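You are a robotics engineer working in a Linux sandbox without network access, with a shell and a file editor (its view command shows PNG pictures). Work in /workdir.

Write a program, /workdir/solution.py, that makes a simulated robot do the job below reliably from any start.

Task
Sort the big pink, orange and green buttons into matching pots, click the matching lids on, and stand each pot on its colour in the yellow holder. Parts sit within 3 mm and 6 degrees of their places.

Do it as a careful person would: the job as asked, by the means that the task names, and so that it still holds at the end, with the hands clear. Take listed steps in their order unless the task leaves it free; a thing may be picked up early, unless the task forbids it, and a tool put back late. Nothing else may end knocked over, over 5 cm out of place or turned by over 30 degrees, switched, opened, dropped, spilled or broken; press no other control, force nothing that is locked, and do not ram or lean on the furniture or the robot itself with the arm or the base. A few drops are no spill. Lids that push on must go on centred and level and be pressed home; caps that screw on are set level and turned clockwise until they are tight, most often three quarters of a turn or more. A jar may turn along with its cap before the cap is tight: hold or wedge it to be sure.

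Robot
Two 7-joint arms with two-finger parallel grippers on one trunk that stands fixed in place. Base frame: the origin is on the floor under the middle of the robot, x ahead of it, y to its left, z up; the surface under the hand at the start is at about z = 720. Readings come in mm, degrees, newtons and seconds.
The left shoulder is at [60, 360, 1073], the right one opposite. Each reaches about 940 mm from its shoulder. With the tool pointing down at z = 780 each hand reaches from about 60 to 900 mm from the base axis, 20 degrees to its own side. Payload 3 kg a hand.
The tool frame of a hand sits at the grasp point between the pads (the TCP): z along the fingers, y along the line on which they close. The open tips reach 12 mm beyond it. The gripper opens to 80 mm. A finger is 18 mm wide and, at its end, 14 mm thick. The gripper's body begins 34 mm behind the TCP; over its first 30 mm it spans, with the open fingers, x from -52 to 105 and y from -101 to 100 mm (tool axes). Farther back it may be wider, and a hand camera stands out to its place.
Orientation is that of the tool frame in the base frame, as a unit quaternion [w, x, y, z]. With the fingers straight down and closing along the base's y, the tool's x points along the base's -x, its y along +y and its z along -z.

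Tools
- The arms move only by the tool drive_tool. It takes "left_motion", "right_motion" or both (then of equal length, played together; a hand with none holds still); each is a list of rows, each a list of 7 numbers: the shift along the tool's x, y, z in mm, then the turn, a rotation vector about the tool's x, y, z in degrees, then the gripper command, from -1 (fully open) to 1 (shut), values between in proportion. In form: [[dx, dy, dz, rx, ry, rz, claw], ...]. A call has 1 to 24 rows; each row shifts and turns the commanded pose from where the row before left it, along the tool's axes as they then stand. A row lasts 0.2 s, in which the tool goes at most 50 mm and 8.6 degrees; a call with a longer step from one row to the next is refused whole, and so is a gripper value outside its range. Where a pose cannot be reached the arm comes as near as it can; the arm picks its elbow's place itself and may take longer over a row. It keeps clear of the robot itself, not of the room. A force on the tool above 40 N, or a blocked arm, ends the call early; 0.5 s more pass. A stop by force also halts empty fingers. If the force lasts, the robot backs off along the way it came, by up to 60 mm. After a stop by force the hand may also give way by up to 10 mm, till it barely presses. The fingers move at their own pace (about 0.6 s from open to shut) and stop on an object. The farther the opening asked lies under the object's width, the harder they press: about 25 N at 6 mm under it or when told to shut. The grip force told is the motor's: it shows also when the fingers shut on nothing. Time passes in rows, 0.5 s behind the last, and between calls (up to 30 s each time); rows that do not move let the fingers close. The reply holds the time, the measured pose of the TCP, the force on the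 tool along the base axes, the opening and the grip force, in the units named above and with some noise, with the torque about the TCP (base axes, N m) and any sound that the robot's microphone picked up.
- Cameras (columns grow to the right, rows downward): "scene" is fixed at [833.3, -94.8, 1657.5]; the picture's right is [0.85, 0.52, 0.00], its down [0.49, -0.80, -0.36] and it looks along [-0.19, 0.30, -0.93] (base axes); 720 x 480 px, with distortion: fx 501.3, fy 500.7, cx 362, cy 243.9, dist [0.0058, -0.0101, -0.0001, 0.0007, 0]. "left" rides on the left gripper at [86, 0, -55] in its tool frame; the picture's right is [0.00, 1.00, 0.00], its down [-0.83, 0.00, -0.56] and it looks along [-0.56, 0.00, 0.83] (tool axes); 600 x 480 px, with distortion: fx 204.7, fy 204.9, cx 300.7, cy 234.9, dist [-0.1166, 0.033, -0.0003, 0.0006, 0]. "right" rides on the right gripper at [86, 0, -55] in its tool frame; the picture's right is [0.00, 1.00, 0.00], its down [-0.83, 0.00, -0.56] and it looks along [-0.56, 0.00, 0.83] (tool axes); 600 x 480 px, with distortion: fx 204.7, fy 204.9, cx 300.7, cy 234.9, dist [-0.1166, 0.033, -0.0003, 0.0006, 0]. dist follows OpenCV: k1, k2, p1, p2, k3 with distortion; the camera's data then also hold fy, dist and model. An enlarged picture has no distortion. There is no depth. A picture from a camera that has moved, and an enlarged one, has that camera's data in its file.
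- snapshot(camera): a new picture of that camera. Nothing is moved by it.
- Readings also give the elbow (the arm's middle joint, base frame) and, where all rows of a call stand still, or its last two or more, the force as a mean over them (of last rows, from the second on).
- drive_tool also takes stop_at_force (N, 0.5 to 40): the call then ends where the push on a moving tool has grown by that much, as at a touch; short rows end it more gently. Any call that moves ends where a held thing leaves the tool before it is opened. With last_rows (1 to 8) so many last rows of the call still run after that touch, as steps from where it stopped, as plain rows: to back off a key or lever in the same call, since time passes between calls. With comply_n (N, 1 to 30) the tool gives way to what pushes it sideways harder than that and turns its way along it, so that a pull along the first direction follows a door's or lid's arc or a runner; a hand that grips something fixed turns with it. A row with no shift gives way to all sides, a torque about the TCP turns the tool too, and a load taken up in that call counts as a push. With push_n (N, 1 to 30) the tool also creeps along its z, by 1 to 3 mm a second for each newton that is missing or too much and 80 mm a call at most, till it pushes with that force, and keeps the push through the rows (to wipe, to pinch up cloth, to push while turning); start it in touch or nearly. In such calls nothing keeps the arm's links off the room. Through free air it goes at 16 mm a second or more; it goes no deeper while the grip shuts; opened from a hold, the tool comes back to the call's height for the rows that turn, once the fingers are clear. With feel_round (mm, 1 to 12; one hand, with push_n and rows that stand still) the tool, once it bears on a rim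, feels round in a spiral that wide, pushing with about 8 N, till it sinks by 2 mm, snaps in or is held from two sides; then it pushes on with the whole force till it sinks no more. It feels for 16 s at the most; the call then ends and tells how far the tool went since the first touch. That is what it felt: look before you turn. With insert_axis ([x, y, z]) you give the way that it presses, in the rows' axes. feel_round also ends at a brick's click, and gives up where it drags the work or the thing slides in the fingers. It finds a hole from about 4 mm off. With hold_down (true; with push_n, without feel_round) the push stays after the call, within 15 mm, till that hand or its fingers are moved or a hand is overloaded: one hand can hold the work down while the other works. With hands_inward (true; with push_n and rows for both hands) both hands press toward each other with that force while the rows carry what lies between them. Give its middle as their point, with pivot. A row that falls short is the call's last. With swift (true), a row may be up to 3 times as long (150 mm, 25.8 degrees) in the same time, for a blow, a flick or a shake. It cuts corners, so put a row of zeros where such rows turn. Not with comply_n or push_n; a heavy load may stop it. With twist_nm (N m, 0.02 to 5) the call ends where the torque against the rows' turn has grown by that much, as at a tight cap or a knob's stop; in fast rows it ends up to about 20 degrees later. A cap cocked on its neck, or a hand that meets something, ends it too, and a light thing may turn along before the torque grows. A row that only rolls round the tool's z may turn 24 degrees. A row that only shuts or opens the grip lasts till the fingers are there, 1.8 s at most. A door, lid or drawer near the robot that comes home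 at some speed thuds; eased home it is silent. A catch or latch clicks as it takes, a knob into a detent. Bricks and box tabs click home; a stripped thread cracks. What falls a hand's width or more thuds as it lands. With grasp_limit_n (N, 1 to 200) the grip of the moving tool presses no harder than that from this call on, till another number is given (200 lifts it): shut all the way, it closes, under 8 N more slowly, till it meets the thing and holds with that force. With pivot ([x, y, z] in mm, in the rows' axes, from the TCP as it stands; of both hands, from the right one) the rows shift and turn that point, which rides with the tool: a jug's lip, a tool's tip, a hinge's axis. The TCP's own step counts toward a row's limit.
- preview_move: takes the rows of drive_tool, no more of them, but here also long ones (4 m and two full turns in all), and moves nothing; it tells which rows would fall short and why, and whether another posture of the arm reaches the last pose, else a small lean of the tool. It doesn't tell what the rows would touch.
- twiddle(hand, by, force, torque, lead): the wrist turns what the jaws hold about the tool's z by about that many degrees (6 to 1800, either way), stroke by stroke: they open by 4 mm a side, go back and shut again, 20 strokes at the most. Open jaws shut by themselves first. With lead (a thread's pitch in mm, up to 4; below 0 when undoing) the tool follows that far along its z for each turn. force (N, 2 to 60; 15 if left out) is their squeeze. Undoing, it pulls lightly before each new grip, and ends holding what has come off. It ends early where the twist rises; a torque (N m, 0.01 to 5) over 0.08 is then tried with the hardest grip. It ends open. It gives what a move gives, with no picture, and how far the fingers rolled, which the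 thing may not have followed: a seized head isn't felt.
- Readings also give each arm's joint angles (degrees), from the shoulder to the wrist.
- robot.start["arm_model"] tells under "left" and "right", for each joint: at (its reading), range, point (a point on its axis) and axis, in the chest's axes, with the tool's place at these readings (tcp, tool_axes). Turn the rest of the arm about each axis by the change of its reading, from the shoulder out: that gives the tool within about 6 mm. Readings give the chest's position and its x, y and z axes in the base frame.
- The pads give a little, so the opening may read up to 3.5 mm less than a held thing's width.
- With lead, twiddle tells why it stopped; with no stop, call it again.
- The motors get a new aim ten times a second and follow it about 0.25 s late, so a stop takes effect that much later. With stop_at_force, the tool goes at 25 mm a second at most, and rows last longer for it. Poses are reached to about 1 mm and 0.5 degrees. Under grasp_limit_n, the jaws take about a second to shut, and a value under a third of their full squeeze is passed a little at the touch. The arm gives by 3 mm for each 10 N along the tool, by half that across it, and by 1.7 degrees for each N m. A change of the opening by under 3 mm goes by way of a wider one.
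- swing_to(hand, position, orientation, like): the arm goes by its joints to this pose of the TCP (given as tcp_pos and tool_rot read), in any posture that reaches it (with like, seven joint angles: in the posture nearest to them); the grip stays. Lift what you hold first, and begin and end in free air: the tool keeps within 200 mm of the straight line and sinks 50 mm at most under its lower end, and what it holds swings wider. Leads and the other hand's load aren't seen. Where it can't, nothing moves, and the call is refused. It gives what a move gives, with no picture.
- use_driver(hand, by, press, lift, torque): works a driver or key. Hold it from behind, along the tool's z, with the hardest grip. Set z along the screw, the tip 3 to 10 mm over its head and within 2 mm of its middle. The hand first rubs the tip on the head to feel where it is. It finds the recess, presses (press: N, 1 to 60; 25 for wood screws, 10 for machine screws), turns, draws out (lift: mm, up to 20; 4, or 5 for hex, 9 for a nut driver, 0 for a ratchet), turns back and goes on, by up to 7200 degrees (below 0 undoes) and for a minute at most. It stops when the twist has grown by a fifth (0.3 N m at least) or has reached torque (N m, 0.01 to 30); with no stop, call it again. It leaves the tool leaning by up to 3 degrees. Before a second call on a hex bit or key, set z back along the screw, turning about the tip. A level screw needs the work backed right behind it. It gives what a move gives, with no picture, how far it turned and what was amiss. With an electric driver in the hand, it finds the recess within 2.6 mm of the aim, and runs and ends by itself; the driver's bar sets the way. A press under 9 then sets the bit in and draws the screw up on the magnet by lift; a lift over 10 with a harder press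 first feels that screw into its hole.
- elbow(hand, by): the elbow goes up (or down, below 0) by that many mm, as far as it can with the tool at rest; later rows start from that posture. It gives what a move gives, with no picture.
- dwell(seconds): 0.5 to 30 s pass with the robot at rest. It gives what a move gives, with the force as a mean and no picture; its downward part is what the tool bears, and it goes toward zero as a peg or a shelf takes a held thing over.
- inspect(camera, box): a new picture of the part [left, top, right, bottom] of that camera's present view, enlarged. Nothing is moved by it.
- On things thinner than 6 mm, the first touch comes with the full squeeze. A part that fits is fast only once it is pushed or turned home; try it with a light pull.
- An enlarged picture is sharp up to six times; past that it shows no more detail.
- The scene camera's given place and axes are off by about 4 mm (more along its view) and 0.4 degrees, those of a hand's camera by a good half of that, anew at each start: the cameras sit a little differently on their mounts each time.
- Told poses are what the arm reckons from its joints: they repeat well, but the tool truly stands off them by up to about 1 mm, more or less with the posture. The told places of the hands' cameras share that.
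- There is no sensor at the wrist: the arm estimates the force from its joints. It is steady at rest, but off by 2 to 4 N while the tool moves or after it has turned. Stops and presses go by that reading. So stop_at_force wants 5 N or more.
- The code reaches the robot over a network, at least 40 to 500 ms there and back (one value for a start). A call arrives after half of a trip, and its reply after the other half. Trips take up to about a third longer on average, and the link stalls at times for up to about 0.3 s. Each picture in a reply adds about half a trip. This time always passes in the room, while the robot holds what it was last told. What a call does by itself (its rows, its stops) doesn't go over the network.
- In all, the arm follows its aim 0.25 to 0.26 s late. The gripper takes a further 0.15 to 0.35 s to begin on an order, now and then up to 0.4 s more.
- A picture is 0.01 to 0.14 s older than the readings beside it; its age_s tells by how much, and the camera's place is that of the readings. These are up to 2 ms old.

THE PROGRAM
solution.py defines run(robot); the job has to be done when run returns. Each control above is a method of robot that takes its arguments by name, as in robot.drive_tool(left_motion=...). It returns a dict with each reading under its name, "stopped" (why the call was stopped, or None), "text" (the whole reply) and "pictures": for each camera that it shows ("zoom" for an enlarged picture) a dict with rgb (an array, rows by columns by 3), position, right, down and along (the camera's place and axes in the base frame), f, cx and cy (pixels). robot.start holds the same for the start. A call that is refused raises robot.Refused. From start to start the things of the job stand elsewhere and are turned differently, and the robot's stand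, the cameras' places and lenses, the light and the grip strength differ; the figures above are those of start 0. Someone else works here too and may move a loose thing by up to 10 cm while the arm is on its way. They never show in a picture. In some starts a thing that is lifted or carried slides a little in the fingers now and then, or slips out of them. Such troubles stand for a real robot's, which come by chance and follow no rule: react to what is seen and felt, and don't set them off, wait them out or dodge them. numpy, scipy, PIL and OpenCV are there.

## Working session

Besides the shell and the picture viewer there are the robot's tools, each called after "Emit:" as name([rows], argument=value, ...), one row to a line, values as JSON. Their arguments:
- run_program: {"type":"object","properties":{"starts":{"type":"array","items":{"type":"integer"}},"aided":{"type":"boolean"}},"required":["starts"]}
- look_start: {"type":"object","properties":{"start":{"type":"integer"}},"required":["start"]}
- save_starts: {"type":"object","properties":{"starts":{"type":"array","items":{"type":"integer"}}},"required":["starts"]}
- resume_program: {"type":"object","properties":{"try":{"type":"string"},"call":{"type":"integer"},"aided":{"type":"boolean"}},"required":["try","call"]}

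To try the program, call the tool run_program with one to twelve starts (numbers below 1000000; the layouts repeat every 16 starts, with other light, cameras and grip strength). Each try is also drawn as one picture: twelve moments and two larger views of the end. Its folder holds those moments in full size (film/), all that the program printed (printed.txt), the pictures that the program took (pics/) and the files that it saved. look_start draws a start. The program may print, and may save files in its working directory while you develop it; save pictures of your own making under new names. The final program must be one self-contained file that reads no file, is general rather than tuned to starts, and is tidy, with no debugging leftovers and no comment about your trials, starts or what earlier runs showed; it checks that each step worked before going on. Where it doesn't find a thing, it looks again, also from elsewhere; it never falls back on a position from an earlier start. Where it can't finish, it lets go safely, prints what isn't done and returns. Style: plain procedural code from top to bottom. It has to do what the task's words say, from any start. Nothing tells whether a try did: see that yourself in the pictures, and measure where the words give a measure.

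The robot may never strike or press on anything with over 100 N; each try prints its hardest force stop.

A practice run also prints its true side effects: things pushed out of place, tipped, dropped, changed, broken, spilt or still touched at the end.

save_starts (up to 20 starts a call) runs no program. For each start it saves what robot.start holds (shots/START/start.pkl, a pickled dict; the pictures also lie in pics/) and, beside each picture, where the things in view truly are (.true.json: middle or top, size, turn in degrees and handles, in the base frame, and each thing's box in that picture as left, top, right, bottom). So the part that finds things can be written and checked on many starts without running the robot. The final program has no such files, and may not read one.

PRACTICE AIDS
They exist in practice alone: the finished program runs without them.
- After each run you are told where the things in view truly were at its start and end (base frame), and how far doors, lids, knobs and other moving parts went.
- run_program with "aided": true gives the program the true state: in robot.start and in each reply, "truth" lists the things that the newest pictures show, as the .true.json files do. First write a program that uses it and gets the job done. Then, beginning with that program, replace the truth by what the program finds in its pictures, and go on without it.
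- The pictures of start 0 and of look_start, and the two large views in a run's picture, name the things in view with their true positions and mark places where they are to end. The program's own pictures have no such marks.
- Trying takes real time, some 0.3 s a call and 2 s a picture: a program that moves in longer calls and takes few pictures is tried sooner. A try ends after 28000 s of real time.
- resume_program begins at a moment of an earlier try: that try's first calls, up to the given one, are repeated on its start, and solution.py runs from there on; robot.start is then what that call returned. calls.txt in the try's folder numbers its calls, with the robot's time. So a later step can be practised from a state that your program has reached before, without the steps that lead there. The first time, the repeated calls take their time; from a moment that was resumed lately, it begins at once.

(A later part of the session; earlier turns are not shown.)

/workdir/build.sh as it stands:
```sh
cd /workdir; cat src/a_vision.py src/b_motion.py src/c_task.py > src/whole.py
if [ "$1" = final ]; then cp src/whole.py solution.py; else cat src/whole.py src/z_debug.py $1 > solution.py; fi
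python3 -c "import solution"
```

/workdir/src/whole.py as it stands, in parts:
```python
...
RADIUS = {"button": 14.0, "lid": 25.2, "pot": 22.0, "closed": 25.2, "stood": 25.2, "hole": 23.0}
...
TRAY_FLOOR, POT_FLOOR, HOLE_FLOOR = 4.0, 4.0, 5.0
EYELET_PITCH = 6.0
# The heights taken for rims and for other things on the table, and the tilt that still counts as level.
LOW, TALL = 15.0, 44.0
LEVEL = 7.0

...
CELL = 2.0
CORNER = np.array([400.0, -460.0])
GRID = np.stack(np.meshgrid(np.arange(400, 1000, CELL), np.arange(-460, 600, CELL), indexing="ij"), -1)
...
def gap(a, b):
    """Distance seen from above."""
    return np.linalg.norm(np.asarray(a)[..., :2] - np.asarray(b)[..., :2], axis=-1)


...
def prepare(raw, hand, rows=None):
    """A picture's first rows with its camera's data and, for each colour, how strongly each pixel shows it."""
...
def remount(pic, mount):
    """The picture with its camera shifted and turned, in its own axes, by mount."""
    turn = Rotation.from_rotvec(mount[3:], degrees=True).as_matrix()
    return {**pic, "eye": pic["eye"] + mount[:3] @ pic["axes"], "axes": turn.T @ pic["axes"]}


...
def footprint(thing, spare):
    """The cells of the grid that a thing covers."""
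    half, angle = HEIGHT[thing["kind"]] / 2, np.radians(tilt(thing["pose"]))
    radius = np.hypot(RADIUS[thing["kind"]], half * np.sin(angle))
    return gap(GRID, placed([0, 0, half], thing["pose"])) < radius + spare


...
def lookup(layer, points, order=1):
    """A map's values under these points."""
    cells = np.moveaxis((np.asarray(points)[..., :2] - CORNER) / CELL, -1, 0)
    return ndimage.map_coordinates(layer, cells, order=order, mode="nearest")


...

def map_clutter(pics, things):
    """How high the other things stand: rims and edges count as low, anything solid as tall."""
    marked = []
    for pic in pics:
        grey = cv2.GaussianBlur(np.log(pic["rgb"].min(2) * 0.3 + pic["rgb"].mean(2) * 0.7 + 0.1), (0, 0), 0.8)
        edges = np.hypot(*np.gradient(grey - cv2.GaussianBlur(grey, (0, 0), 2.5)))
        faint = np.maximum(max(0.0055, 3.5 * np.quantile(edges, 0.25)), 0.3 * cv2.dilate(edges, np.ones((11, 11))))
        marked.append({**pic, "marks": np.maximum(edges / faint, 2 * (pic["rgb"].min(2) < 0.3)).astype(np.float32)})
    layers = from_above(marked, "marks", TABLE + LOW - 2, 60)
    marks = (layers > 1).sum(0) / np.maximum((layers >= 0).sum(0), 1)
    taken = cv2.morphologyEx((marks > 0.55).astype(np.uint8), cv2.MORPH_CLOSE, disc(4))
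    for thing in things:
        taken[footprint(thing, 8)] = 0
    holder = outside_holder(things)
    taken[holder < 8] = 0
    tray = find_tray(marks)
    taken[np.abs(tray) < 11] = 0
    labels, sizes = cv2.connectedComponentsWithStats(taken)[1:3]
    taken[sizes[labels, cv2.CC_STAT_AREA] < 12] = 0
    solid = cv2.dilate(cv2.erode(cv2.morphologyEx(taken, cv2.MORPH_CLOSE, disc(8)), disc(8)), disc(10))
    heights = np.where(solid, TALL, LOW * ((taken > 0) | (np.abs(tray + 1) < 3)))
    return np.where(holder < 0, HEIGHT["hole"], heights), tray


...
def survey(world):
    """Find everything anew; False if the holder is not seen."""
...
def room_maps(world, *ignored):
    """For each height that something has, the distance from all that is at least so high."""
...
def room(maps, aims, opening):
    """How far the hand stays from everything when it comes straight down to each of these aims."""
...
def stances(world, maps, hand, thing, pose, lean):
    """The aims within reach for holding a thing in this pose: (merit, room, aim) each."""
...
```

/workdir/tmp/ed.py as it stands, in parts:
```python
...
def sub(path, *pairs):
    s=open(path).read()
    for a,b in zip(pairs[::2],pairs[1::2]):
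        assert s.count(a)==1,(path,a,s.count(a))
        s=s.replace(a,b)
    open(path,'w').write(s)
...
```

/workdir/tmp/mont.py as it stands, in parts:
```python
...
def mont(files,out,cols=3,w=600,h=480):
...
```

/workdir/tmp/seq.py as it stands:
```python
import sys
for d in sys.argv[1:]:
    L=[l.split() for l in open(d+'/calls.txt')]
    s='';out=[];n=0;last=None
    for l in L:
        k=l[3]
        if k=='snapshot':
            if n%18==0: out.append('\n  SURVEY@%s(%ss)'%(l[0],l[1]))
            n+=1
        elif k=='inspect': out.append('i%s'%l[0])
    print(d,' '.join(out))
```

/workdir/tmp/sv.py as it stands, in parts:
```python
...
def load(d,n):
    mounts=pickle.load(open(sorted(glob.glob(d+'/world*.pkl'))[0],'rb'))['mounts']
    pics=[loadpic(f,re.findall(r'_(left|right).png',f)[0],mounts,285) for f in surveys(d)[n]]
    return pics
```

View /workdir/tmp/a.png

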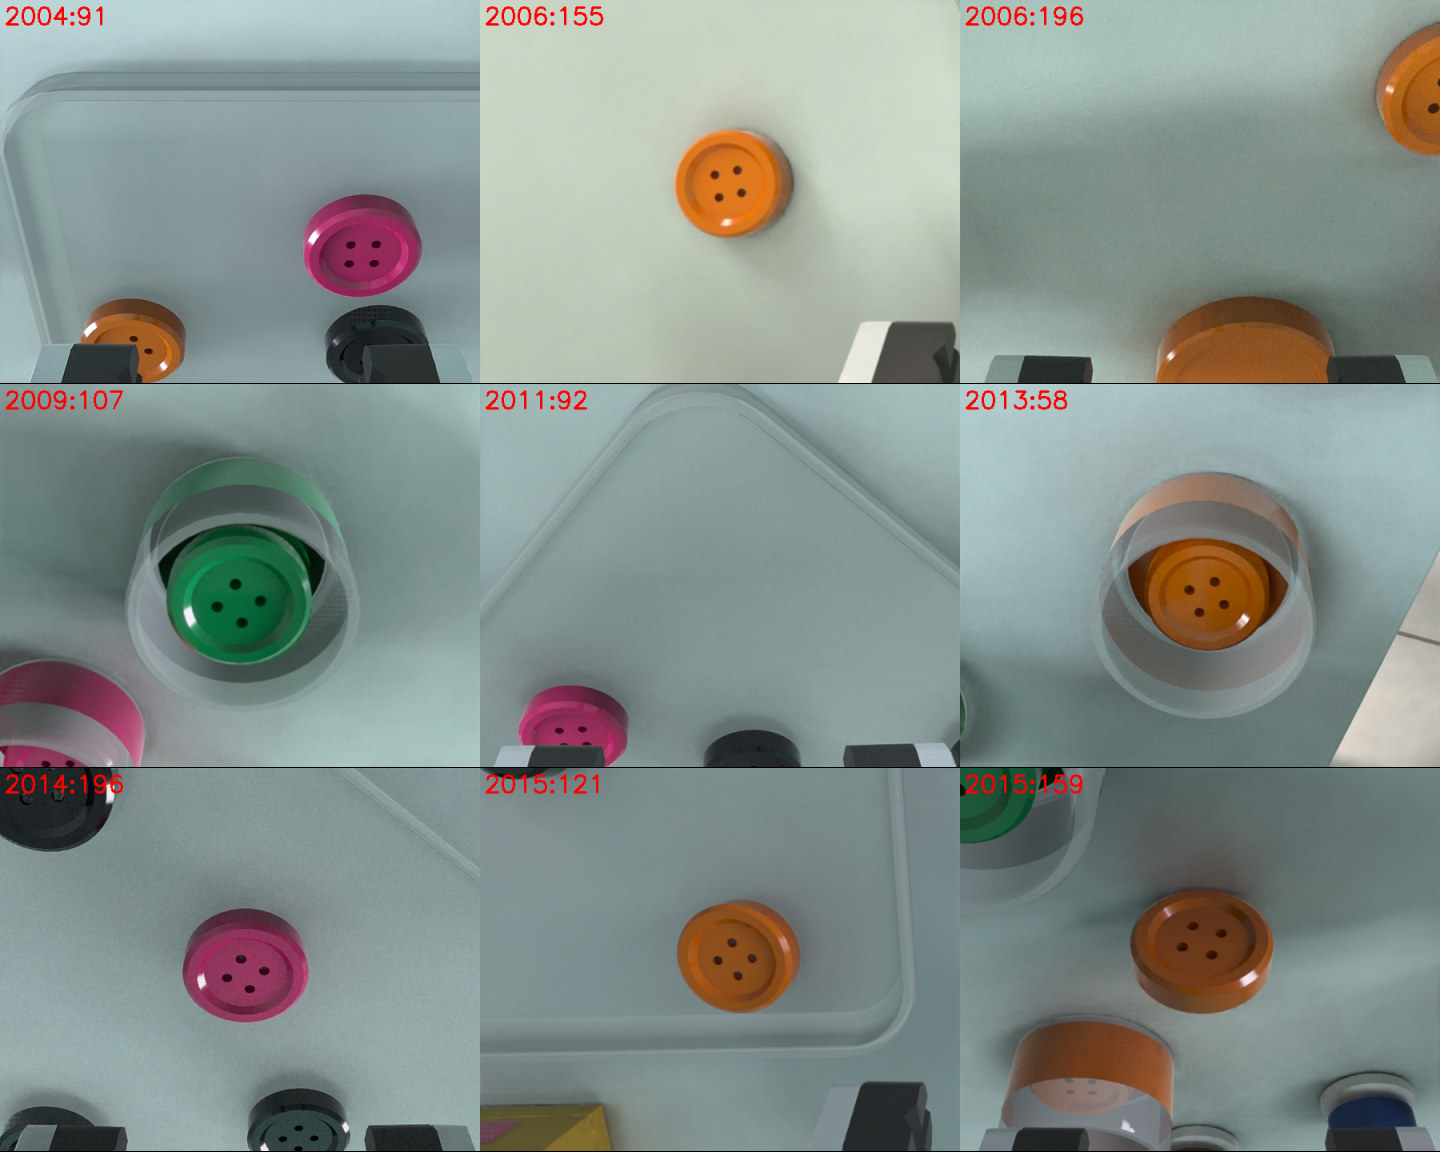

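```bash
cd /workdir && cp solution.py tmp/final_v1.py && sh build.sh && cat tmp/sum.sh tmp/seg.sh
```

```text
for d in "$@"; do echo "== $d"; grep -E 'FAIL|= survey|^ real|left the' $d/log.txt | grep -vE 'FAIL (transfer|take_stock)' | awk '/FAIL inject/{print; skip=2; next} skip>0 && /left the|FAIL carry|FAIL set_down/{next} {skip=0; print}' | sed -E 's/mounts \{[^}]*\}//; s/J \[[^]]*\]//; s/ +/ /g; s/np.float64//g; s/ [a-z]+:0//g; s/ hole:3//; s/tilted set\(\)//; s/ 0\. 0\. ?\]/]/g; s/([0-9]\.[0-9]{2})[0-9]+/\1/g' | cut -c1-${W:-150}; done
# seg.sh dir from to
awk -v a=$2 -v b=$3 '{n=-1; if (match($0,/#[0-9]+/)) n=substr($0,RSTART+1,RLENGTH-1)+0; else if (match($0,/^ *\. [0-9]+ /)) {split($0,p," "); n=p[2]+0}; if (n>=a && n<=b) print}' $1/log.txt | sed -E "s/mounts \{[^}]*\}//; s/\{'stop_at_force': ([0-9]+)\}/S\1/; s/the force on the tool changed by as much as was asked.*/force/" | cut -c1-${W:-250}
```

Emit:
run_program(starts=[2006,2009,2013,2014,2015], aided=true)

```text
start 2006: the program ran to its end; ended at 613 s after 411 calls; force stops 0; side effects: none; picture: runs/017_start2006/film.png
truly, at the start (base frame, mm): pot holder middle [792.0, 74.0, 730.0], turned -89.0 degrees; coat button middle [585.0, 337.0, 724.0], turned -42.0 degrees; coat button middle [671.0, -134.0, 724.0], turned -99.0 degrees; coat button middle [785.0, -136.0, 724.0], turned 169.0 degrees; coat button middle [551.0, 269.0, 724.0], turned -96.0 degrees; coat button middle [767.0, 364.0, 724.0], turned -18.0 degrees; coat button middle [587.0, 140.0, 728.0], turned 84.0 degrees; coat button middle [674.0, 366.0, 724.0], turned 53.0 degrees; coat button middle [820.0, 244.0, 724.0], turned -119.0 degrees; coat button middle [699.0, 89.0, 728.0], turned -6.0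 degrees; button pot middle [747.0, -75.0, 735.0], turned 7.0 degrees; button pot middle [734.0, -204.0, 735.0], turned -140.0 degrees; button pot middle [710.0, 3.0, 735.0], turned 126.0 degrees; pot lid middle [631.0, -209.0, 725.0], turned 44.0 degrees; pot lid middle [590.0, -125.0, 725.0], turned -157.0 degrees; pot lid middle [631.0, -6.0, 725.0], turned 71.0 degrees
truly, at the end (base frame, mm): pot holder middle [793.0, 75.0, 730.0], turned -89.0 degrees; coat button middle [794.0, 9.0, 733.0], turned -13.0 degrees; button pot middle [793.0, 75.0, 740.0], turned -2.0 degrees; button pot middle [793.0, 7.0, 740.0], turned 120.0 degrees; pot lid middle [792.0, 142.0, 754.0], turned 43.0 degrees; pot lid middle [793.0, 75.0, 754.0], turned -18.0 degrees; pot lid middle [793.0, 7.0, 754.0], turned 74.0 degrees; sorting tub lid middle [885.0, 375.0, 723.0], turned -6.0 degrees; coat button middle [654.0, 191.0, 728.0], turned -6.0 degrees; shallow button tub middle [652.0, 165.0, 727.0], turned -90.0 degrees; coat button middle [701.0, 140.0, 728.0], turned -5.0 degrees; 11 mm shirt button middle [912.0, 274.0, 724.0], turned -86.0 degrees; shirt button tub lid middle [930.0, 260.0, 759.0], turned -82.0 degrees
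Done: all pots are filled, closed and in the holder.

start 2009: the program ran to its end; ended at 805 s after 452 calls; force stops 0; side effects: none; picture: runs/017_start2009/film.png
truly, at the start (base frame, mm): pot holder middle [792.0, 125.0, 730.0], turned -90.0 degrees; coat button middle [832.0, 285.0, 724.0], turned -151.0 degrees; coat button middle [584.0, 69.0, 724.0], turned -96.0 degrees; coat button middle [712.0, 240.0, 728.0], turned 0.0 degrees; coat button middle [687.0, 73.0, 724.0], turned -129.0 degrees; coat button middle [732.0, 410.0, 724.0], turned 72.0 degrees; coat button middle [630.0, -55.0, 724.0], turned 54.0 degrees; coat button middle [548.0, 227.0, 724.0], turned -68.0 degrees; coat button middle [617.0, 292.0, 728.0], turned -119.0 degrees; coat button middle [602.0, 243.0, 728.0], turned -15.0 degrees; button pot middle [766.0, -70.0, 735.0], turned -178.0 degrees; button pot middle [827.0, -140.0, 735.0], turned -67.0 degrees; button pot middle [702.0, -44.0, 735.0], turned -83.0 degrees; pot lid middle [682.0, -154.0, 725.0], turned -137.0 degrees; pot lid middle [603.0, -119.0, 725.0], turned 85.0 degrees; pot lid middle [582.0, 10.0, 725.0], turned -1.0 degrees
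truly, at the end (base frame, mm): pot holder middle [792.0, 125.0, 730.0], turned -90.0 degrees; coat button middle [794.0, 58.0, 733.0], turned -132.0 degrees; button pot middle [792.0, 193.0, 740.0], turned -177.0 degrees; button pot middle [793.0, 125.0, 740.0], turned -68.0 degrees; button pot middle [792.0, 57.0, 740.0], turned -85.0 degrees; pot lid middle [792.0, 193.0, 754.0], turned -72.0 degrees; pot lid middle [793.0, 125.0, 754.0], turned 82.0 degrees; pot lid middle [792.0, 57.0, 754.0], turned 0.0 degrees; sorting tub middle [885.0, 570.0, 740.0], turned -6.0 degrees; coat button middle [654.0, 241.0, 728.0], turned -6.0 degrees; sorting tub lid middle [885.0, 425.0, 723.0], turned -6.0 degrees; shallow button tub middle [652.0, 215.0, 727.0], turned -90.0 degrees; coat button middle [701.0, 190.0, 728.0], turned -5.0 degrees; 11 mm shirt button middle [912.0, 324.0, 724.0], turned -86.0 degrees; shirt button tub lid middle [930.0, 310.0, 759.0], turned -82.0 degrees; 11 mm shirt button middle [914.0, 311.0, 724.0], turned -8.0 degrees
Done: all pots are filled, closed and in the holder.

start 2013: the program ran to its end; ended at 700 s after 421 calls; force stops 0; side effects: none; picture: runs/017_start2013/film.png
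truly, at the start (base frame, mm): pot holder middle [786.0, -17.0, 730.0], turned -91.0 degrees; coat button middle [656.0, 148.0, 728.0], turned -37.0 degrees; coat button middle [548.0, 77.0, 724.0], turned 39.0 degrees; coat button middle [616.0, 258.0, 724.0], turned -131.0 degrees; coat button middle [578.0, -185.0, 724.0], turned 32.0 degrees; coat button middle [753.0, -203.0, 724.0], turned 40.0 degrees; coat button middle [550.0, 7.0, 724.0], turned -144.0 degrees; coat button middle [768.0, 259.0, 724.0], turned 163.0 degrees; coat button middle [807.0, 142.0, 724.0], turned 92.0 degrees; coat button middle [754.0, 174.0, 724.0], turned 122.0 degrees; button pot middle [683.0, -112.0, 735.0], turned 81.0 degrees; button pot middle [714.0, -300.0, 735.0], turned -167.0 degrees; button pot middle [652.0, -226.0, 735.0], turned 91.0 degrees; pot lid middle [566.0, -257.0, 725.0], turned -115.0 degrees; pot lid middle [786.0, -305.0, 725.0], turned 176.0 degrees; pot lid middle [614.0, -122.0, 725.0], turned -88.0 degrees
truly, at the end (base frame, mm): pot holder middle [786.0, -18.0, 730.0], turned -91.0 degrees; coat button middle [787.0, 51.0, 740.0], turned 36.0 degrees; coat button middle [788.0, -22.0, 733.0], turned 17.0 degrees; coat button middle [787.0, 48.0, 733.0], turned -67.0 degrees; button pot middle [787.0, 50.0, 740.0], turned 83.0 degrees; button pot middle [785.0, -19.0, 740.0], turned 172.0 degrees; button pot middle [785.0, -86.0, 740.0], turned 94.0 degrees; pot lid middle [787.0, 50.0, 754.0], turned -115.0 degrees; pot lid middle [785.0, -19.0, 754.0], turned 155.0 degrees; pot lid middle [785.0, -86.0, 754.0], turned -84.0 degrees; sorting tub middle [885.0, 420.0, 740.0], turned -6.0 degrees; thread spool middle [835.0, -220.0, 741.0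], turned -90.0 degrees; sorting tub lid middle [885.0, 275.0, 723.0], turned -6.0 degrees
Done: all pots are filled, closed and in the holder.

start 2014: the program ran to its end; ended at 846 s after 461 calls; force stops 0; side effects: none; picture: runs/017_start2014/film.png
truly, at the start (base frame, mm): pot holder middle [852.0, 31.0, 730.0], turned -92.0 degrees; coat button middle [631.0, 305.0, 724.0], turned -18.0 degrees; coat button middle [773.0, -64.0, 724.0], turned -52.0 degrees; coat button middle [697.0, 281.0, 724.0], turned 11.0 degrees; coat button middle [721.0, -108.0, 724.0], turned 78.0 degrees; coat button middle [732.0, -156.0, 724.0], turned 75.0 degrees; coat button middle [827.0, 279.0, 724.0], turned 95.0 degrees; coat button middle [863.0, 220.0, 724.0], turned -171.0 degrees; coat button middle [729.0, 21.0, 728.0], turned 12.0 degrees; coat button middle [689.0, 348.0, 724.0], turned 1.0 degrees; button pot middle [839.0, -262.0, 735.0], turned 117.0 degrees; button pot middle [763.0, -227.0, 735.0], turned -39.0 degrees; button pot middle [804.0, -140.0, 735.0], turned 99.0 degrees; pot lid middle [651.0, -238.0, 725.0], turned -168.0 degrees; pot lid middle [650.0, -161.0, 725.0], turned 11.0 degrees; pot lid middle [656.0, -60.0, 725.0], turned 17.0 degrees
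truly, at the end (base frame, mm): pot holder middle [853.0, 31.0, 730.0], turned -93.0 degrees; coat button middle [850.0, 31.0, 733.0], turned 46.0 degrees; coat button middle [851.0, 30.0, 740.0], turned -18.0 degrees; button pot middle [857.0, 100.0, 740.0], turned 120.0 degrees; button pot middle [853.0, 31.0, 740.0], turned -68.0 degrees; button pot middle [851.0, -37.0, 740.0], turned 122.0 degrees; pot lid middle [857.0, 100.0, 754.0], turned -164.0 degrees; pot lid middle [853.0, 31.0, 754.0], turned -20.0 degrees; pot lid middle [851.0, -37.0, 754.0], turned 54.0 degrees; sorting tub lid middle [935.0, 325.0, 723.0], turned -6.0 degrees; coat button middle [704.0, 141.0, 728.0], turned -6.0 degrees
Done: all pots are filled, closed and in the holder.

start 2015: the program ran to its end; ended at 702 s after 416 calls; force stops 0; side effects: none; picture: runs/017_start2015/film.png
truly, at the start (base frame, mm): pot holder middle [792.0, 125.0, 730.0], turned -90.0 degrees; coat button middle [720.0, 127.0, 728.0], turned 166.0 degrees; coat button middle [573.0, 380.0, 724.0], turned -155.0 degrees; coat button middle [597.0, 202.0, 728.0], turned -40.0 degrees; coat button middle [768.0, 406.0, 724.0], turned 139.0 degrees; coat button middle [830.0, 289.0, 724.0], turned -124.0 degrees; coat button middle [702.0, 36.0, 724.0], turned -84.0 degrees; coat button middle [649.0, 411.0, 724.0], turned -135.0 degrees; coat button middle [717.0, 274.0, 728.0], turned 47.0 degrees; coat button middle [556.0, 25.0, 724.0], turned 154.0 degrees; button pot middle [630.0, 30.0, 735.0], turned -138.0 degrees; button pot middle [775.0, -80.0, 735.0], turned 72.0 degrees; button pot middle [669.0, -50.0, 735.0], turned -65.0 degrees; pot lid middle [577.0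, -148.0, 725.0], turned 45.0 degrees; pot lid middle [584.0, -60.0, 725.0], turned -23.0 degrees; pot lid middle [683.0, -149.0, 725.0], turned 121.0 degrees
truly, at the end (base frame, mm): pot holder middle [792.0, 125.0, 730.0], turned -90.0 degrees; coat button middle [792.0, 128.0, 733.0], turned -143.0 degrees; coat button middle [793.0, 125.0, 740.0], turned -89.0 degrees; button pot middle [792.0, 194.0, 740.0], turned -139.0 degrees; button pot middle [793.0, 125.0, 740.0], turned 146.0 degrees; pot lid middle [792.0, 194.0, 754.0], turned 42.0 degrees; pot lid middle [793.0, 125.0, 754.0], turned 49.0 degrees; pot lid middle [793.0, 57.0, 754.0], turned 116.0 degrees; sorting tub middle [885.0, 570.0, 740.0], turned -6.0 degrees; coat button middle [659.0, 230.0, 728.0], turned -7.0 degrees; sorting tub lid middle [885.0, 425.0, 723.0], turned -6.0 degrees; shallow button tub middle [656.0, 204.0, 727.0], turned -90.0 degrees; coat button middle [705.0, 178.0, 728.0], turned -6.0 degrees; 11 mm shirt button middle [912.0, 324.0, 724.0], turned -86.0 degrees; shirt button tub lid middle [930.0, 310.0, 759.0], turned -82.0 degrees; 11 mm shirt button middle [914.0, 311.0, 724.0], turned -8.0 degrees
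Done: all pots are filled, closed and in the holder.
```

```bash
cd /workdir && sh build.sh final && sh tmp/sum.sh runs/017_start* | cut -c1-260; python tmp/seq.py runs/017_start* | cut -c1-200
```

```text
== runs/017_start2006
 = survey #29 button:9 lid:3 pot:3 
 FAIL locate #38 green pot [709.7 2.5 720.5] 0.00 err [19.7 31.5 1. ] tilt 0
 = survey #71 button:9 lid:3 pot:3 
 = survey #245 lid:3 pot:3 
 = survey #324 closed:3 
 = survey #409 stood:3 
 real 537.89
== runs/017_start2009
 = survey #29 button:9 lid:3 pot:3 
 FAIL slide_free #108 
 = survey #138 button:4 lid:3 pot:3 
 = survey #271 lid:3 pot:3 
 = survey #349 closed:3 
 = survey #450 stood:3 
 real 645.46
== runs/017_start2013
 = survey #29 button:9 lid:3 pot:3 
 FAIL slide_free #58 
 = survey #88 button:7 lid:3 pot:3 
 = survey #252 lid:3 pot:3 
 = survey #333 closed:3 
 = survey #419 stood:3 
 real 591.44
== runs/017_start2014
 = survey #29 button:9 lid:3 pot:3 
 = survey #266 lid:3 pot:3 
 = survey #347 closed:3 
 = survey #459 stood:3 
 real 640.82
== runs/017_start2015
 = survey #29 button:9 lid:3 pot:3 
 = survey #212 lid:3 pot:3 
 FAIL locate #215 green lid [ 683.3 -148. 719.9] 0.00 err [-90.7 -11. -0.1] tilt 0
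 FAIL pick #215 
 = survey #244 lid:3 pot:3 
 = survey #329 closed:3 
 = survey #414 stood:3 
 real 584.51
runs/017_start2006 
  SURVEY@4(8.3s) i32 i38 
  SURVEY@46(76.4s) i74 i81 i88 i90 i96 i102 i104 i110 i117 i119 i126 i132 i136 i142 i149 i151 i159 i166 i168 i176 i183 i185 i194 i200 i202 i209 i216 
  SURVEY@220(337.3s) i248 i255 i264 i266 i272 i280 i282 i288 i295 
  SURVEY@299(454.4s) i327 i335 i342 i344 i350 i358 i362 i370 i379 
  SURVEY@384(581.5s)
runs/017_start2009 
  SURVEY@4(8.8s) i32 i38 i45 i49 i55 i61 i63 i70 i77 i81 i87 i94 i96 i102 i108 
  SURVEY@113(200.1s) i141 i148 i154 i158 i170 i177 i183 i186 i200 i206 i213 i216 i230 i236 i243 
  SURVEY@246(454.9s) i274 i281 i288 i290 i297 i304 i306 i312 i320 
  SURVEY@324(593.1s) i352 i360 i370 i372 i378 i388 i392 i405 i412 i421 
  SURVEY@425(766.9s)
runs/017_start2013 
  SURVEY@4(8.8s) i32 i38 i44 i46 i52 i58 
  SURVEY@63(105.2s) i91 i98 i105 i112 i116 i122 i128 i132 i139 i145 i147 i153 i160 i164 i170 i176 i180 i196 i202 i208 i210 i217 i223 
  SURVEY@227(393.7s) i255 i262 i271 i273 i279 i288 i290 i296 i304 
  SURVEY@308(523.6s) i336 i343 i352 i356 i362 i372 i374 i381 i390 
  SURVEY@394(664.1s)
runs/017_start2014 
  SURVEY@4(9.1s) i32 i38 i44 i46 i53 i59 i61 i67 i73 i75 i81 i87 i91 i103 i110 i116 i120 i132 i139 i146 i150 i164 i171 i177 i181 i193 i199 i206 i210 i223 i230 i237 
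  SURVEY@241(461.6s) i269 i276 i285 i287 i293 i301 i303 i309 i318 
  SURVEY@322(600.1s) i350 i357 i365 i367 i379 i386 i396 i400 i414 i420 i430 
  SURVEY@434(806.8s)
runs/017_start2015 
  SURVEY@4(9.2s) i32 i38 i44 i46 i52 i58 i62 i71 i79 i86 i90 i98 i104 i106 i112 i118 i121 i128 i135 i137 i145 i152 i154 i161 i168 i170 i177 i183 
  SURVEY@187(336.9s) i215 
  SURVEY@219(384.6s) i247 i253 i260 i264 i272 i280 i284 i292 i300 
  SURVEY@304(532.5s) i332 i339 i349 i351 i357 i367 i369 i375 i385 
  SURVEY@389(665.7s)
```

```bash
cd /workdir && sh tmp/seg.sh runs/017_start2009 108 109 | cut -c1-200; grep -E 'transfer #|= plan|slide' runs/017_start2009/log.txt | grep -v '= transfer' | cut -c1-220 | head -34; echo; grep -E 'transfer #|= plan|slide' runs/017_start2013/log.txt | grep -v '= transfer' | cut -c1-220 | head -28; cat tmp/whole.py | head -5; python - <<'EOF'
import cv2,numpy as np
ims=[cv2.imread('runs/017_start%s/map%d.png'%(s,k)) for s in (2009,2013) for k in (1,2)]
cv2.imwrite('tmp/a.png',cv2.resize(np.vstack([np.hstack(ims[:2]),np.hstack(ims[2:])]),None,fx=1.5,fy=1.5,interpolation=cv2.INTER_NEAREST))
import glob
f=sorted(glob.glob('runs/016_start2015/film/*'))
a,b=cv2.imread(f[0]),cv2.imread(f[-1])
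cv2.imwrite('tmp/b.png',cv2.resize(np.hstack([a[220:380,320:520],b[220:380,320:520],cv2.addWeighted(a,.5,b,.5,0)[220:380,320:520]]),None,fx=2,fy=2))
EOF
```

```text
     = stack_count #108 3
   = put_in_pot #108 [('ton', [1, -4, 15], 0), ('ton', [1, 2, 8], 0), ('ton', [1, 0, 23], 0), ('pot', [0, 0, 15], 0)]
 = transfer #108 
 transfer #108 t=185.6 pink button [548.6 226.4 719.8   0.    0. ] -> pink pot [766.9 -69.8 720.2   0.    0. ]
   = plan #108 None
   FAIL slide_free #108 
 FAIL transfer #108 
 survey #108 t=185.6
   . 109 188.8 left 3  [726.8, -26.9, 817.8] F [1.1, 1.4, 0.6] w 37.4 0.1 J [30 60  0 63  1 57 52]
 transfer #29 t=33.9 green button [687.5  72.3 719.7   0.    0. ] -> green pot [702.4 -43.8 720.1   0.    0. ]
   = plan #29 left direct=True merit 19.4 room 17.3 take [687.5  72.3 733.6 -90.6   0. ] put [702.4 -43.8 766.5 -92.2   0. ]
 transfer #45 t=76.5 pink button [630.2 -55.5 719.6   0.    0. ] -> pink pot [766.6 -70.1 720.2   0.    0. ]
   = plan #45 right direct=True merit 19.8 room 20.7 take [630.2 -55.5 733.5 214.1   0. ] put [766.6 -70.1 766.6 214.3   0. ]
 transfer #61 t=106.6 pink button [584.7  68.7 719.9   0.    0. ] -> pink pot [766.7 -69.8 720.2   0.    0. ]
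   = plan #61 right direct=True merit 18.7 room 9.3 take [584.7  68.7 733.8 231.2   0. ] put [766.7 -69.8 766.6 214.3   0. ]
 transfer #77 t=132.2 green button [712.6 239.1 723.6   0.    0. ] -> green pot [702.8 -44.4 720.1   0.    0. ]
   = plan #77 left direct=True merit 9.5 room 1.5 take [712.6 239.1 738.6  13.5  -8. ] put [702.8 -44.4 767.6  15.8  -8. ]
 transfer #94 t=162.1 green button [602.6 242.3 723.8   0.    0. ] -> green pot [702.3 -43.3 720.1   0.    0. ]
   = plan #94 left direct=True merit 18.6 room 7.9 take [602.6 242.3 737.7  23.8   0. ] put [702.3 -43.3 766.5  21.9   0. ]
 transfer #108 t=185.6 pink button [548.6 226.4 719.8   0.    0. ] -> pink pot [766.9 -69.8 720.2   0.    0. ]
   = plan #108 None
   FAIL slide_free #108 
 FAIL transfer #108 
 transfer #138 t=226.5 pink button [548.7 226.3 720.    0.    0. ] -> pink pot [766.9 -70.2 720.1   0.    0. ]
   = plan #138 right direct=True merit 11.8 room 1.7 take [548.7 226.3 733.9 188.2   0. ] put [766.9 -70.2 766.5 190.3   0. ]
 transfer #154 t=265.4 orange button [831.9 284.  719.6   0.    0. ] -> orange pot [ 827.8 -140.4  720.2    0.     0. ]
   = plan #154 left direct=False merit 19.4 room 24.0 take [ 831.9  284.   733.5 -143.6    0. ] put [ 718.    30.   733.9 -140.6    0. ]
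 transfer #166 t=295.4 orange button [718.7  29.2 720.    0.    0. ] -> orange pot [ 827.8 -140.4  720.2    0.     0. ]
   = plan #166 right direct=True merit 17.6 room 20.1 take [718.7  29.2 735.   36.6   8. ] put [ 827.8 -140.4  767.7   34.     8. ]
 transfer #183 t=327.5 orange button [617.7 291.  723.6   0.    0. ] -> orange pot [ 828.2 -139.3  720.2    0.     0. ]
   = plan #183 left direct=False merit 18.6 room 10.1 take [ 617.7  291.   737.5 -109.     0. ] put [ 718.    30.   733.9 -140.6    0. ]
 transfer #196 t=356.3 orange button [718.   30.7 720.    0.    0. ] -> orange pot [ 828.2 -139.3  720.2    0.     0. ]
   = plan #196 right direct=True merit 17.9 room 19.7 take [718.   30.7 735.   30.7   8. ] put [ 828.2 -139.3  767.7   34.     8. ]
 transfer #213 t=386.9 orange button [732.4 409.  719.4   0.    0. ] -> orange pot [ 828.1 -139.3  720.2    0.     0. ]
   = plan #213 left direct=False merit 19.8 room 50.0 take [ 732.4  409.   733.3 -139.8    0. ] put [ 718.    30.   733.9 -140.6    0. ]
 transfer #226 t=416.6 orange button [718.4  29.5 720.    0.    0. ] -> orange pot [ 828.1 -139.3  720.2    0.     0. ]
   = plan #226 right direct=True merit 17.9 room 20.2 take [718.4  29.5 735.   36.6   8. ] put [ 828.1 -139.3  767.7   40.     8. ]
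 transfer #271 t=481.0 pink lid [ 682.6 -154.2  719.6    0.     0. ] -> pink pot [766.6 -70.4 720.6   0.    0. ]
   = plan #271 right direct=True merit 19.0 room 22.8 take [ 682.6 -154.2  733.8  102.3    0. ] put [766.6 -70.4 758.8 166.3   0. ]
 transfer #288 t=521.1 green lid [582.7   9.9 719.8   0.    0. ] -> green pot [702.1 -44.1 720.2   0.    0. ]
   = plan #288 right direct=True merit 20.0 room 30.5 take [582.7   9.9 734.  167.3   0. ] put [702.1 -44.1 758.4 170.2   0. ]
 transfer #304 t=549.5 orange lid [ 603.8 -119.1  719.8    0.     0. ] -> orange pot [ 827.5 -140.4  720.6    0.     0. ]
   = plan #304 right direct=True merit 17.5 room 23.7 take [ 603.8 -119.1  735.1   41.9    8. ] put [ 827.5 -140.4  759.9   40.     8. ]

 transfer #29 t=31.1 green button [ 579.4 -185.7  719.6    0.     0. ] -> green pot [ 653.7 -226.1  719.9    0.     0. ]
   = plan #29 right direct=True merit 19.6 room 17.4 take [ 579.4 -185.7  733.5  210.6    0. ] put [ 653.7 -226.1  766.3  204.7    0. ]
 transfer #44 t=72.8 orange button [ 753.8 -203.2  719.7    0.     0. ] -> orange pot [ 715.1 -299.6  720.     0.     0. ]
   = plan #44 right direct=True merit 20.0 room 43.1 take [ 753.8 -203.2  733.6  198.7    0. ] put [ 715.1 -299.6  766.4  197.3    0. ]
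 transfer #58 t=92.6 pink button [551.    6.4 719.7   0.    0. ] -> pink pot [ 683.5 -112.8  719.9    0.     0. ]
   = plan #58 None
   FAIL slide_free #58 
 FAIL transfer #58 
 transfer #88 t=128.6 pink button [551.1   6.6 719.7   0.    0. ] -> pink pot [ 683.8 -112.7  719.8    0.     0. ]
   = plan #88 None
   = slide_free #96 
 transfer #96 t=153.4 pink button [551.1  21.6 719.7   0.    0. ] -> pink pot [ 683.8 -112.7  719.8    0.     0. ]
   = plan #96 left direct=True merit 7.5 room 1.7 take [ 551.1   21.6  735.5 -190.6   15. ] put [ 683.8 -112.7  768.1 -115.2   15. ]
 transfer #112 t=176.6 pink button [549.1  76.5 719.6   0.    0. ] -> pink pot [ 683.7 -113.3  719.8    0.     0. ]
   = plan #112 right direct=True merit 12.1 room 2.1 take [549.1  76.5 733.5 191.7   0. ] put [ 683.7 -113.3  766.2  189.6    0. ]
 transfer #128 t=206.7 pink button [769.3 258.4 719.5   0.    0. ] -> pink pot [ 683.1 -112.8  719.8    0.     0. ]
   = plan #128 left direct=True merit 19.2 room 37.6 take [769.3 258.4 733.4 -56.2   0. ] put [ 683.1 -112.8  766.2  -55.2    0. ]
 transfer #145 t=236.1 green button [755.3 173.2 719.9   0.    0. ] -> green pot [ 653.9 -226.2  719.8    0.     0. ]
   = plan #145 left direct=True merit 13.7 room 17.4 take [ 755.3  173.2  736.3 -171.   -22. ] put [ 653.9 -226.2  768.7 -200.6  -22. ]
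 transfer #160 t=263.9 orange button [657.1 147.2 723.4   0.    0. ] -> orange pot [ 715.2 -299.5  720.     0.     0. ]
   = plan #160 right direct=True merit 17.5 room 16.3 take [657.1 147.2 738.4  88.3   8. ] put [ 715.2 -299.5  767.5   89.3    8. ]
 transfer #176 t=296.2 orange button [808.2 141.5 719.7   0.    0. ] -> orange pot [ 714.3 -298.6  720.     0.     0. ]
   = plan #176 left direct=False merit 18.2 room 29.0 take [808.2 141.5 733.6 -76.3   0. ] put [ 594.  -188.   733.9  -75.7    0. ]
 transfer #192 t=328.5 orange button [ 593.9 -187.4  720.     0.     0. ] -> orange pot [ 714.3 -298.6  720.     0.     0. ]
   = plan #192 right direct=True merit 19.8 room 21.6 take [ 593.9 -187.4  733.9  107.9    0. ] put [ 714.3 -298.6  766.4  107.4    0. ]
 transfer #208 t=357.0 green button [617.1 257.2 719.3   0.    0. ] -> green pot [ 653.3 -227.3  719.8    0.     0. ]
   = plan #208 right direct=True merit 13.5 room 45.2 take [617.1 257.2 735.7 209.9 -22. ] put [ 653.3 -227.3  768.7  138.6  -22. ]
 transfer #252 t=417.9 orange lid [ 786.8 -305.2  719.5    0.     0. ] -> orange pot [ 715.1 -299.7  720.1    0.     0. ]cat: tmp/whole.py: No such file or directory
```

View /workdir/tmp/a.png

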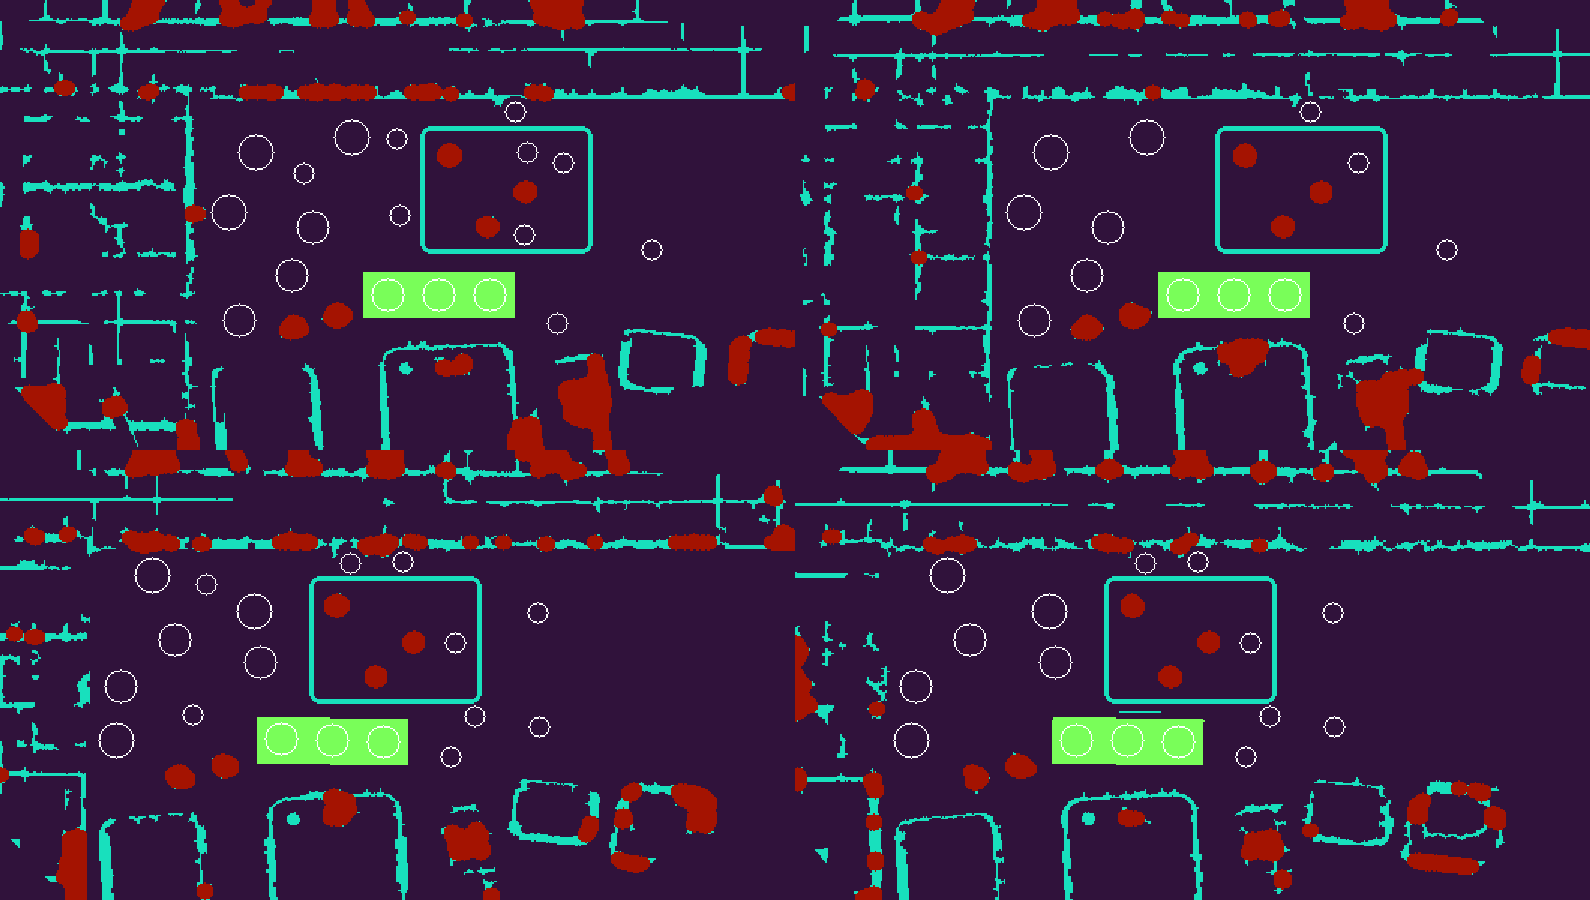

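View /workdir/tmp/b.png

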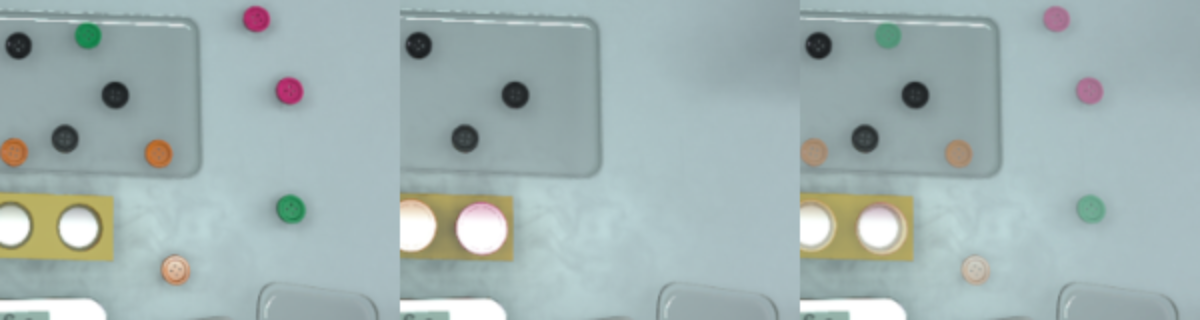

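```bash
cd /workdir && cat build.sh; cat > tmp/t20.py <<'EOF'
import sys,pickle,numpy as np,cv2
sys.path[:0]=['/workdir/tmp','/workdir/src']
import whole as V
np.set_printoptions(precision=1,suppress=True,linewidth=250)
ims=[]
for d,n,p in (('2009',108,(548,226)),('2009',138,(548,226)),('2013',58,(551,6)),('2013',88,(551,6))):
    w=pickle.load(open('runs/017_start%s/world%d.pkl'%(d,n),'rb'))
    t=min(w['things'],key=lambda t:V.gap(t['pose'],p))
    maps=V.room_maps(w,t)
    aims=np.array([[*t['pose'][:2],733.8,h,0] for h in range(150,211,5)])
    print(d,n,V.room(maps,aims,37))
    c=((t['pose'][:2]-V.CORNER)/2).astype(int)
    im=cv2.applyColorMap((w['clutter']*5.5).astype(np.uint8),cv2.COLORMAP_TURBO)[c[0]-30:c[0]+30,c[1]-30:c[1]+30]
    im=cv2.resize(im,None,fx=6,fy=6,interpolation=cv2.INTER_NEAREST); cv2.circle(im,(183,183),42,(255,255,255))
    ims.append(im)
cv2.imwrite('tmp/a.png',np.hstack(ims))
EOF
python tmp/t20.py
```

```text
cd /workdir; cat src/a_vision.py src/b_motion.py src/c_task.py > src/whole.py
if [ "$1" = final ]; then cp src/whole.py solution.py; else cat src/whole.py src/z_debug.py $1 > solution.py; fi
python3 -c "import solution"
2009 108 [ -5.9  -5.7  -5.4  -5.   -4.8  -3.4  -2.   -0.2  -3.9  -7.7 -11.2 -10.   -9.7]
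2009 138 [-5.  -4.4 -4.7 -5.  -3.4 -2.4 -2.6  0.5  2.2 -0.1 -3.6 -4.  -4.3]
2013 58 [ -4.6  -4.7  -4.3  -3.4  -3.3  -2.5  -2.9  -5.7  -8.7 -11.5 -14.3 -12.7 -12.9]
2013 88 [-10.4 -10.9 -10.6  -7.1  -3.5   0.9  -1.1  -3.3  -5.7  -8.7  -7.5  -6.6  -7.9]
```

View /workdir/tmp/a.png

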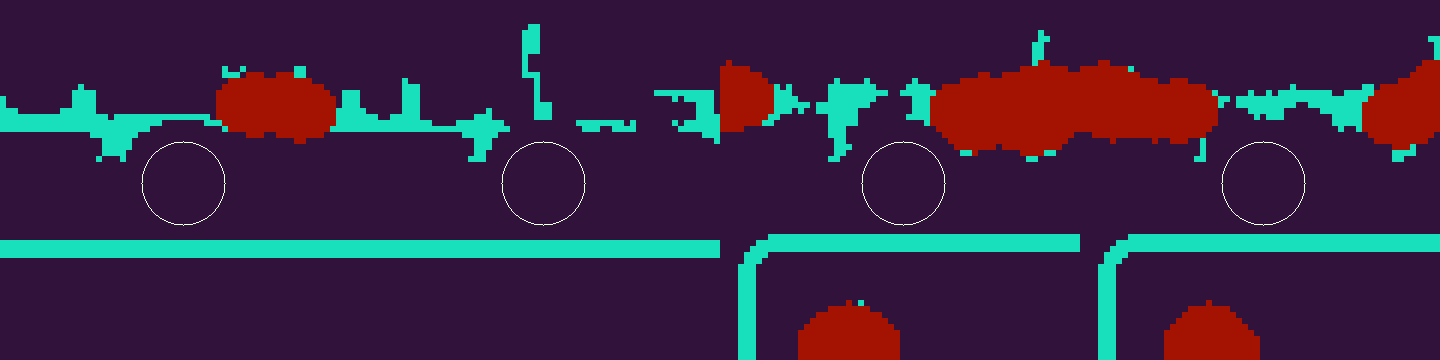

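```bash
cd /workdir && cat tmp/ed.py; grep -n "def loadpic" -A12 tmp/t7.py; python - <<'EOF'
import sys; sys.path.insert(0,'tmp')
from ed import *
sub(A,'''def map_clutter(pics, things):''','''def off_table(taken, things):
    """The cells on and beyond the table's edge, which is a long straight mark with all things on one side of it."""
    lines = cv2.HoughLines(taken, 1, np.radians(0.5), int(LONG_EDGE / CELL))
    off = np.zeros(taken.shape, bool)
    for distance, angle in [] if lines is None else lines[:, 0]:
        aside = (GRID - CORNER) @ [np.sin(angle), np.cos(angle)] - distance * CELL
        sides = np.sign(lookup(aside, [thing["pose"] for thing in things]))
        if sides.min() == sides.max():
            off |= sides[0] * aside < 2 * CELL
    return off


def map_clutter(pics, things):''',
'''    for thing in things:
        taken[footprint(thing, 8)] = 0
''','''    taken[off_table(taken, things)] = 0
    for thing in things:
        taken[footprint(thing, 8)] = 0
''',
'''EYELET_PITCH = 6.0
''','''EYELET_PITCH = 6.0
# No thing on the table has a straight edge this long.
LONG_EDGE = 500.0
''')
EOF
sh build.sh final; cat > tmp/t21.py <<'EOF'
import sys,re,glob,pickle,numpy as np,cv2,json
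sys.path[:0]=['/workdir/tmp','/workdir/src']
import whole as V, final_v1 as O
from collections import Counter
np.set_printoptions(precision=1,suppress=True,linewidth=250)
def load(f):
    j=json.load(open(f[:-3]+'json')); j['rgb']=cv2.imread(f)[...,::-1]
    return V.prepare(j,re.findall(r'_(left|right).png',f)[0],285)
def first(d):
    fs=[f for f in sorted(glob.glob(d+'/pics/*t.png')) if '/000_' not in f][:18]
    w={"sweeps":0,"things":[],"places":[],"buttons":Counter(),"potted":Counter(),"mounts":{h:np.zeros(6) for h in V.HANDS},'left':{'failed':[]},'right':{'failed':[]}}
    pics=[load(f) for f in fs]; V.sweep=lambda w: pics
    V.survey(w)
    return w,[V.remount(p,w['mounts'][p['hand']]) for p in pics]
def best(w,t):
    maps=V.room_maps(w,t)
    return max(s[1] for h in V.HANDS for l in (0,8,-8,15,-15) for s in V.stances(w,maps,h,t,t['pose'],l))
if __name__=='__main__':
  for d in sys.argv[1:]:
    w,pics=first(d)
    old={**w,'clutter':O.map_clutter(pics,w['things'])[0]}
    out=[]
    for t in w['things']:
        if t['kind'] in('button','lid'):
            a,b=best(old,t),best(w,t)
            if min(a,b)<6: out.append('%s%s %.1f->%.1f'%(t['kind'][0],t['pose'][:2].round().astype(int),a,b))
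    print(d[-4:],len(w['things']),'; '.join(out),flush=True)
    im=cv2.applyColorMap((w['clutter']*5.5).astype(np.uint8),cv2.COLORMAP_TURBO)
    im[(old['clutter']>0)&(w['clutter']==0)]=(90,90,90)
    for t in w['things']: cv2.circle(im,tuple(((t['pose'][:2]-V.CORNER)/2)[::-1].astype(int).tolist()),int(V.RADIUS[t['kind']]/2),(255,255,255))
    cv2.putText(im,d[-4:],(450,120),0,.6,(255,255,255))
    cv2.imwrite('tmp/cm%s.png'%d[-4:],im); pickle.dump(w,open('tmp/w%s.pkl'%d[-4:],'wb'))
EOF
nproc; ls -d runs/01[56]_start* | xargs -P 4 -n 4 python tmp/t21.py | sort; python - <<'EOF'
import glob,sys
sys.path.insert(0,'tmp')
from mont import mont
import cv2
mont([cv2.imread(f) for f in sorted(glob.glob('tmp/cm20*.png'))],'tmp/a.png',4,480,272)
EOF
```

```text
import re
A,B,C,Z=('/workdir/src/'+n+'.py' for n in ('a_vision','b_motion','c_task','z_debug'))
def sub(path, *pairs):
    s=open(path).read()
    for a,b in zip(pairs[::2],pairs[1::2]):
        assert s.count(a)==1,(path,a,s.count(a))
        s=s.replace(a,b)
    open(path,'w').write(s)
def setfn(path,name,new):
    s=open(path).read()
    m=re.search(r'^def %s\(.*?(?=\n\n\n|\n*\Z)'%name,s,re.S|re.M)
    assert m,name
    s=s[:m.start()]+new.strip('\n')+s[m.end()+(0 if new else 3):]
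    open(path,'w').write(s)
7:def loadpic(f,hand,mounts,rows=None):
8-    raw=json.load(open(f[:-4]+'.json')); raw['rgb']=cv2.imread(f)[...,::-1]
9-    return V.remount(V.prepare(raw,hand,rows),mounts[hand])
10-def top_button(pic,pot):
11-    grid=np.stack(np.meshgrid(*[np.arange(-20,20,0.2)]*2,indexing='ij'),-1)
12-    plane=np.dstack([grid,np.full(grid.shape[:2],18.0)])+pot[:3]
13-    light=np.log(V.sample(pic['rgb'],V.project(pic,plane)).max(2)+0.05)
14-    spots=cv2.GaussianBlur(np.min([cv2.morphologyEx(light,cv2.MORPH_BLACKHAT,k.astype(np.uint8)) for k in (np.ones((1,21)),np.ones((21,1)),np.eye(15),np.eye(15)[::-1])],axis=0),(0,0),3)
15-    peaks=np.argwhere((spots==ndimage.maximum_filter(spots,15))&(spots>0.04))
16-    peaks=sorted(peaks,key=lambda p:-spots[tuple(p)])[:10]
17-    pts=[]
18-    for p in peaks:
19-        w=np.maximum(spots-0.5*spots[tuple(p)],0)*(V.gap(grid,grid[tuple(p)])<2)
2
2000 18 
2001 18 b[639 306] -3.6->-3.6
2004 18 b[699  89] 3.8->3.8
2005 18 b[700 139] 3.8->3.8; b[555 171] 2.5->2.5
2006 18 b[699  88] 3.9->3.9; b[586 139] 3.2->3.2
2007 18 b[864 216] 5.3->5.3
2008 18 b[707 130] -3.7->-3.7
2009 18 b[549 226] -0.5->11.1; b[713 239] 1.9->1.9
2010 18 
2011 18 b[748  39] 2.8->2.8; b[749 191] 5.1->5.1
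2012 18 b[707  86] -1.6->-1.6
2013 18 b[549  77] 2.0->2.9; b[551   7] -2.7->0.8
2014 18 
2015 18 b[720 128] -4.0->-4.0Traceback (most recent call last):
  File "/workdir/tmp/t21.py", line 25, in <module>
    a,b=best(old,t),best(w,t)
        ~~~~^^^^^^^
  File "/workdir/tmp/t21.py", line 17, in best
    return max(s[1] for h in V.HANDS for l in (0,8,-8,15,-15) for s in V.stances(w,maps,h,t,t['pose'],l))
ValueError: max() iterable argument is empty
```

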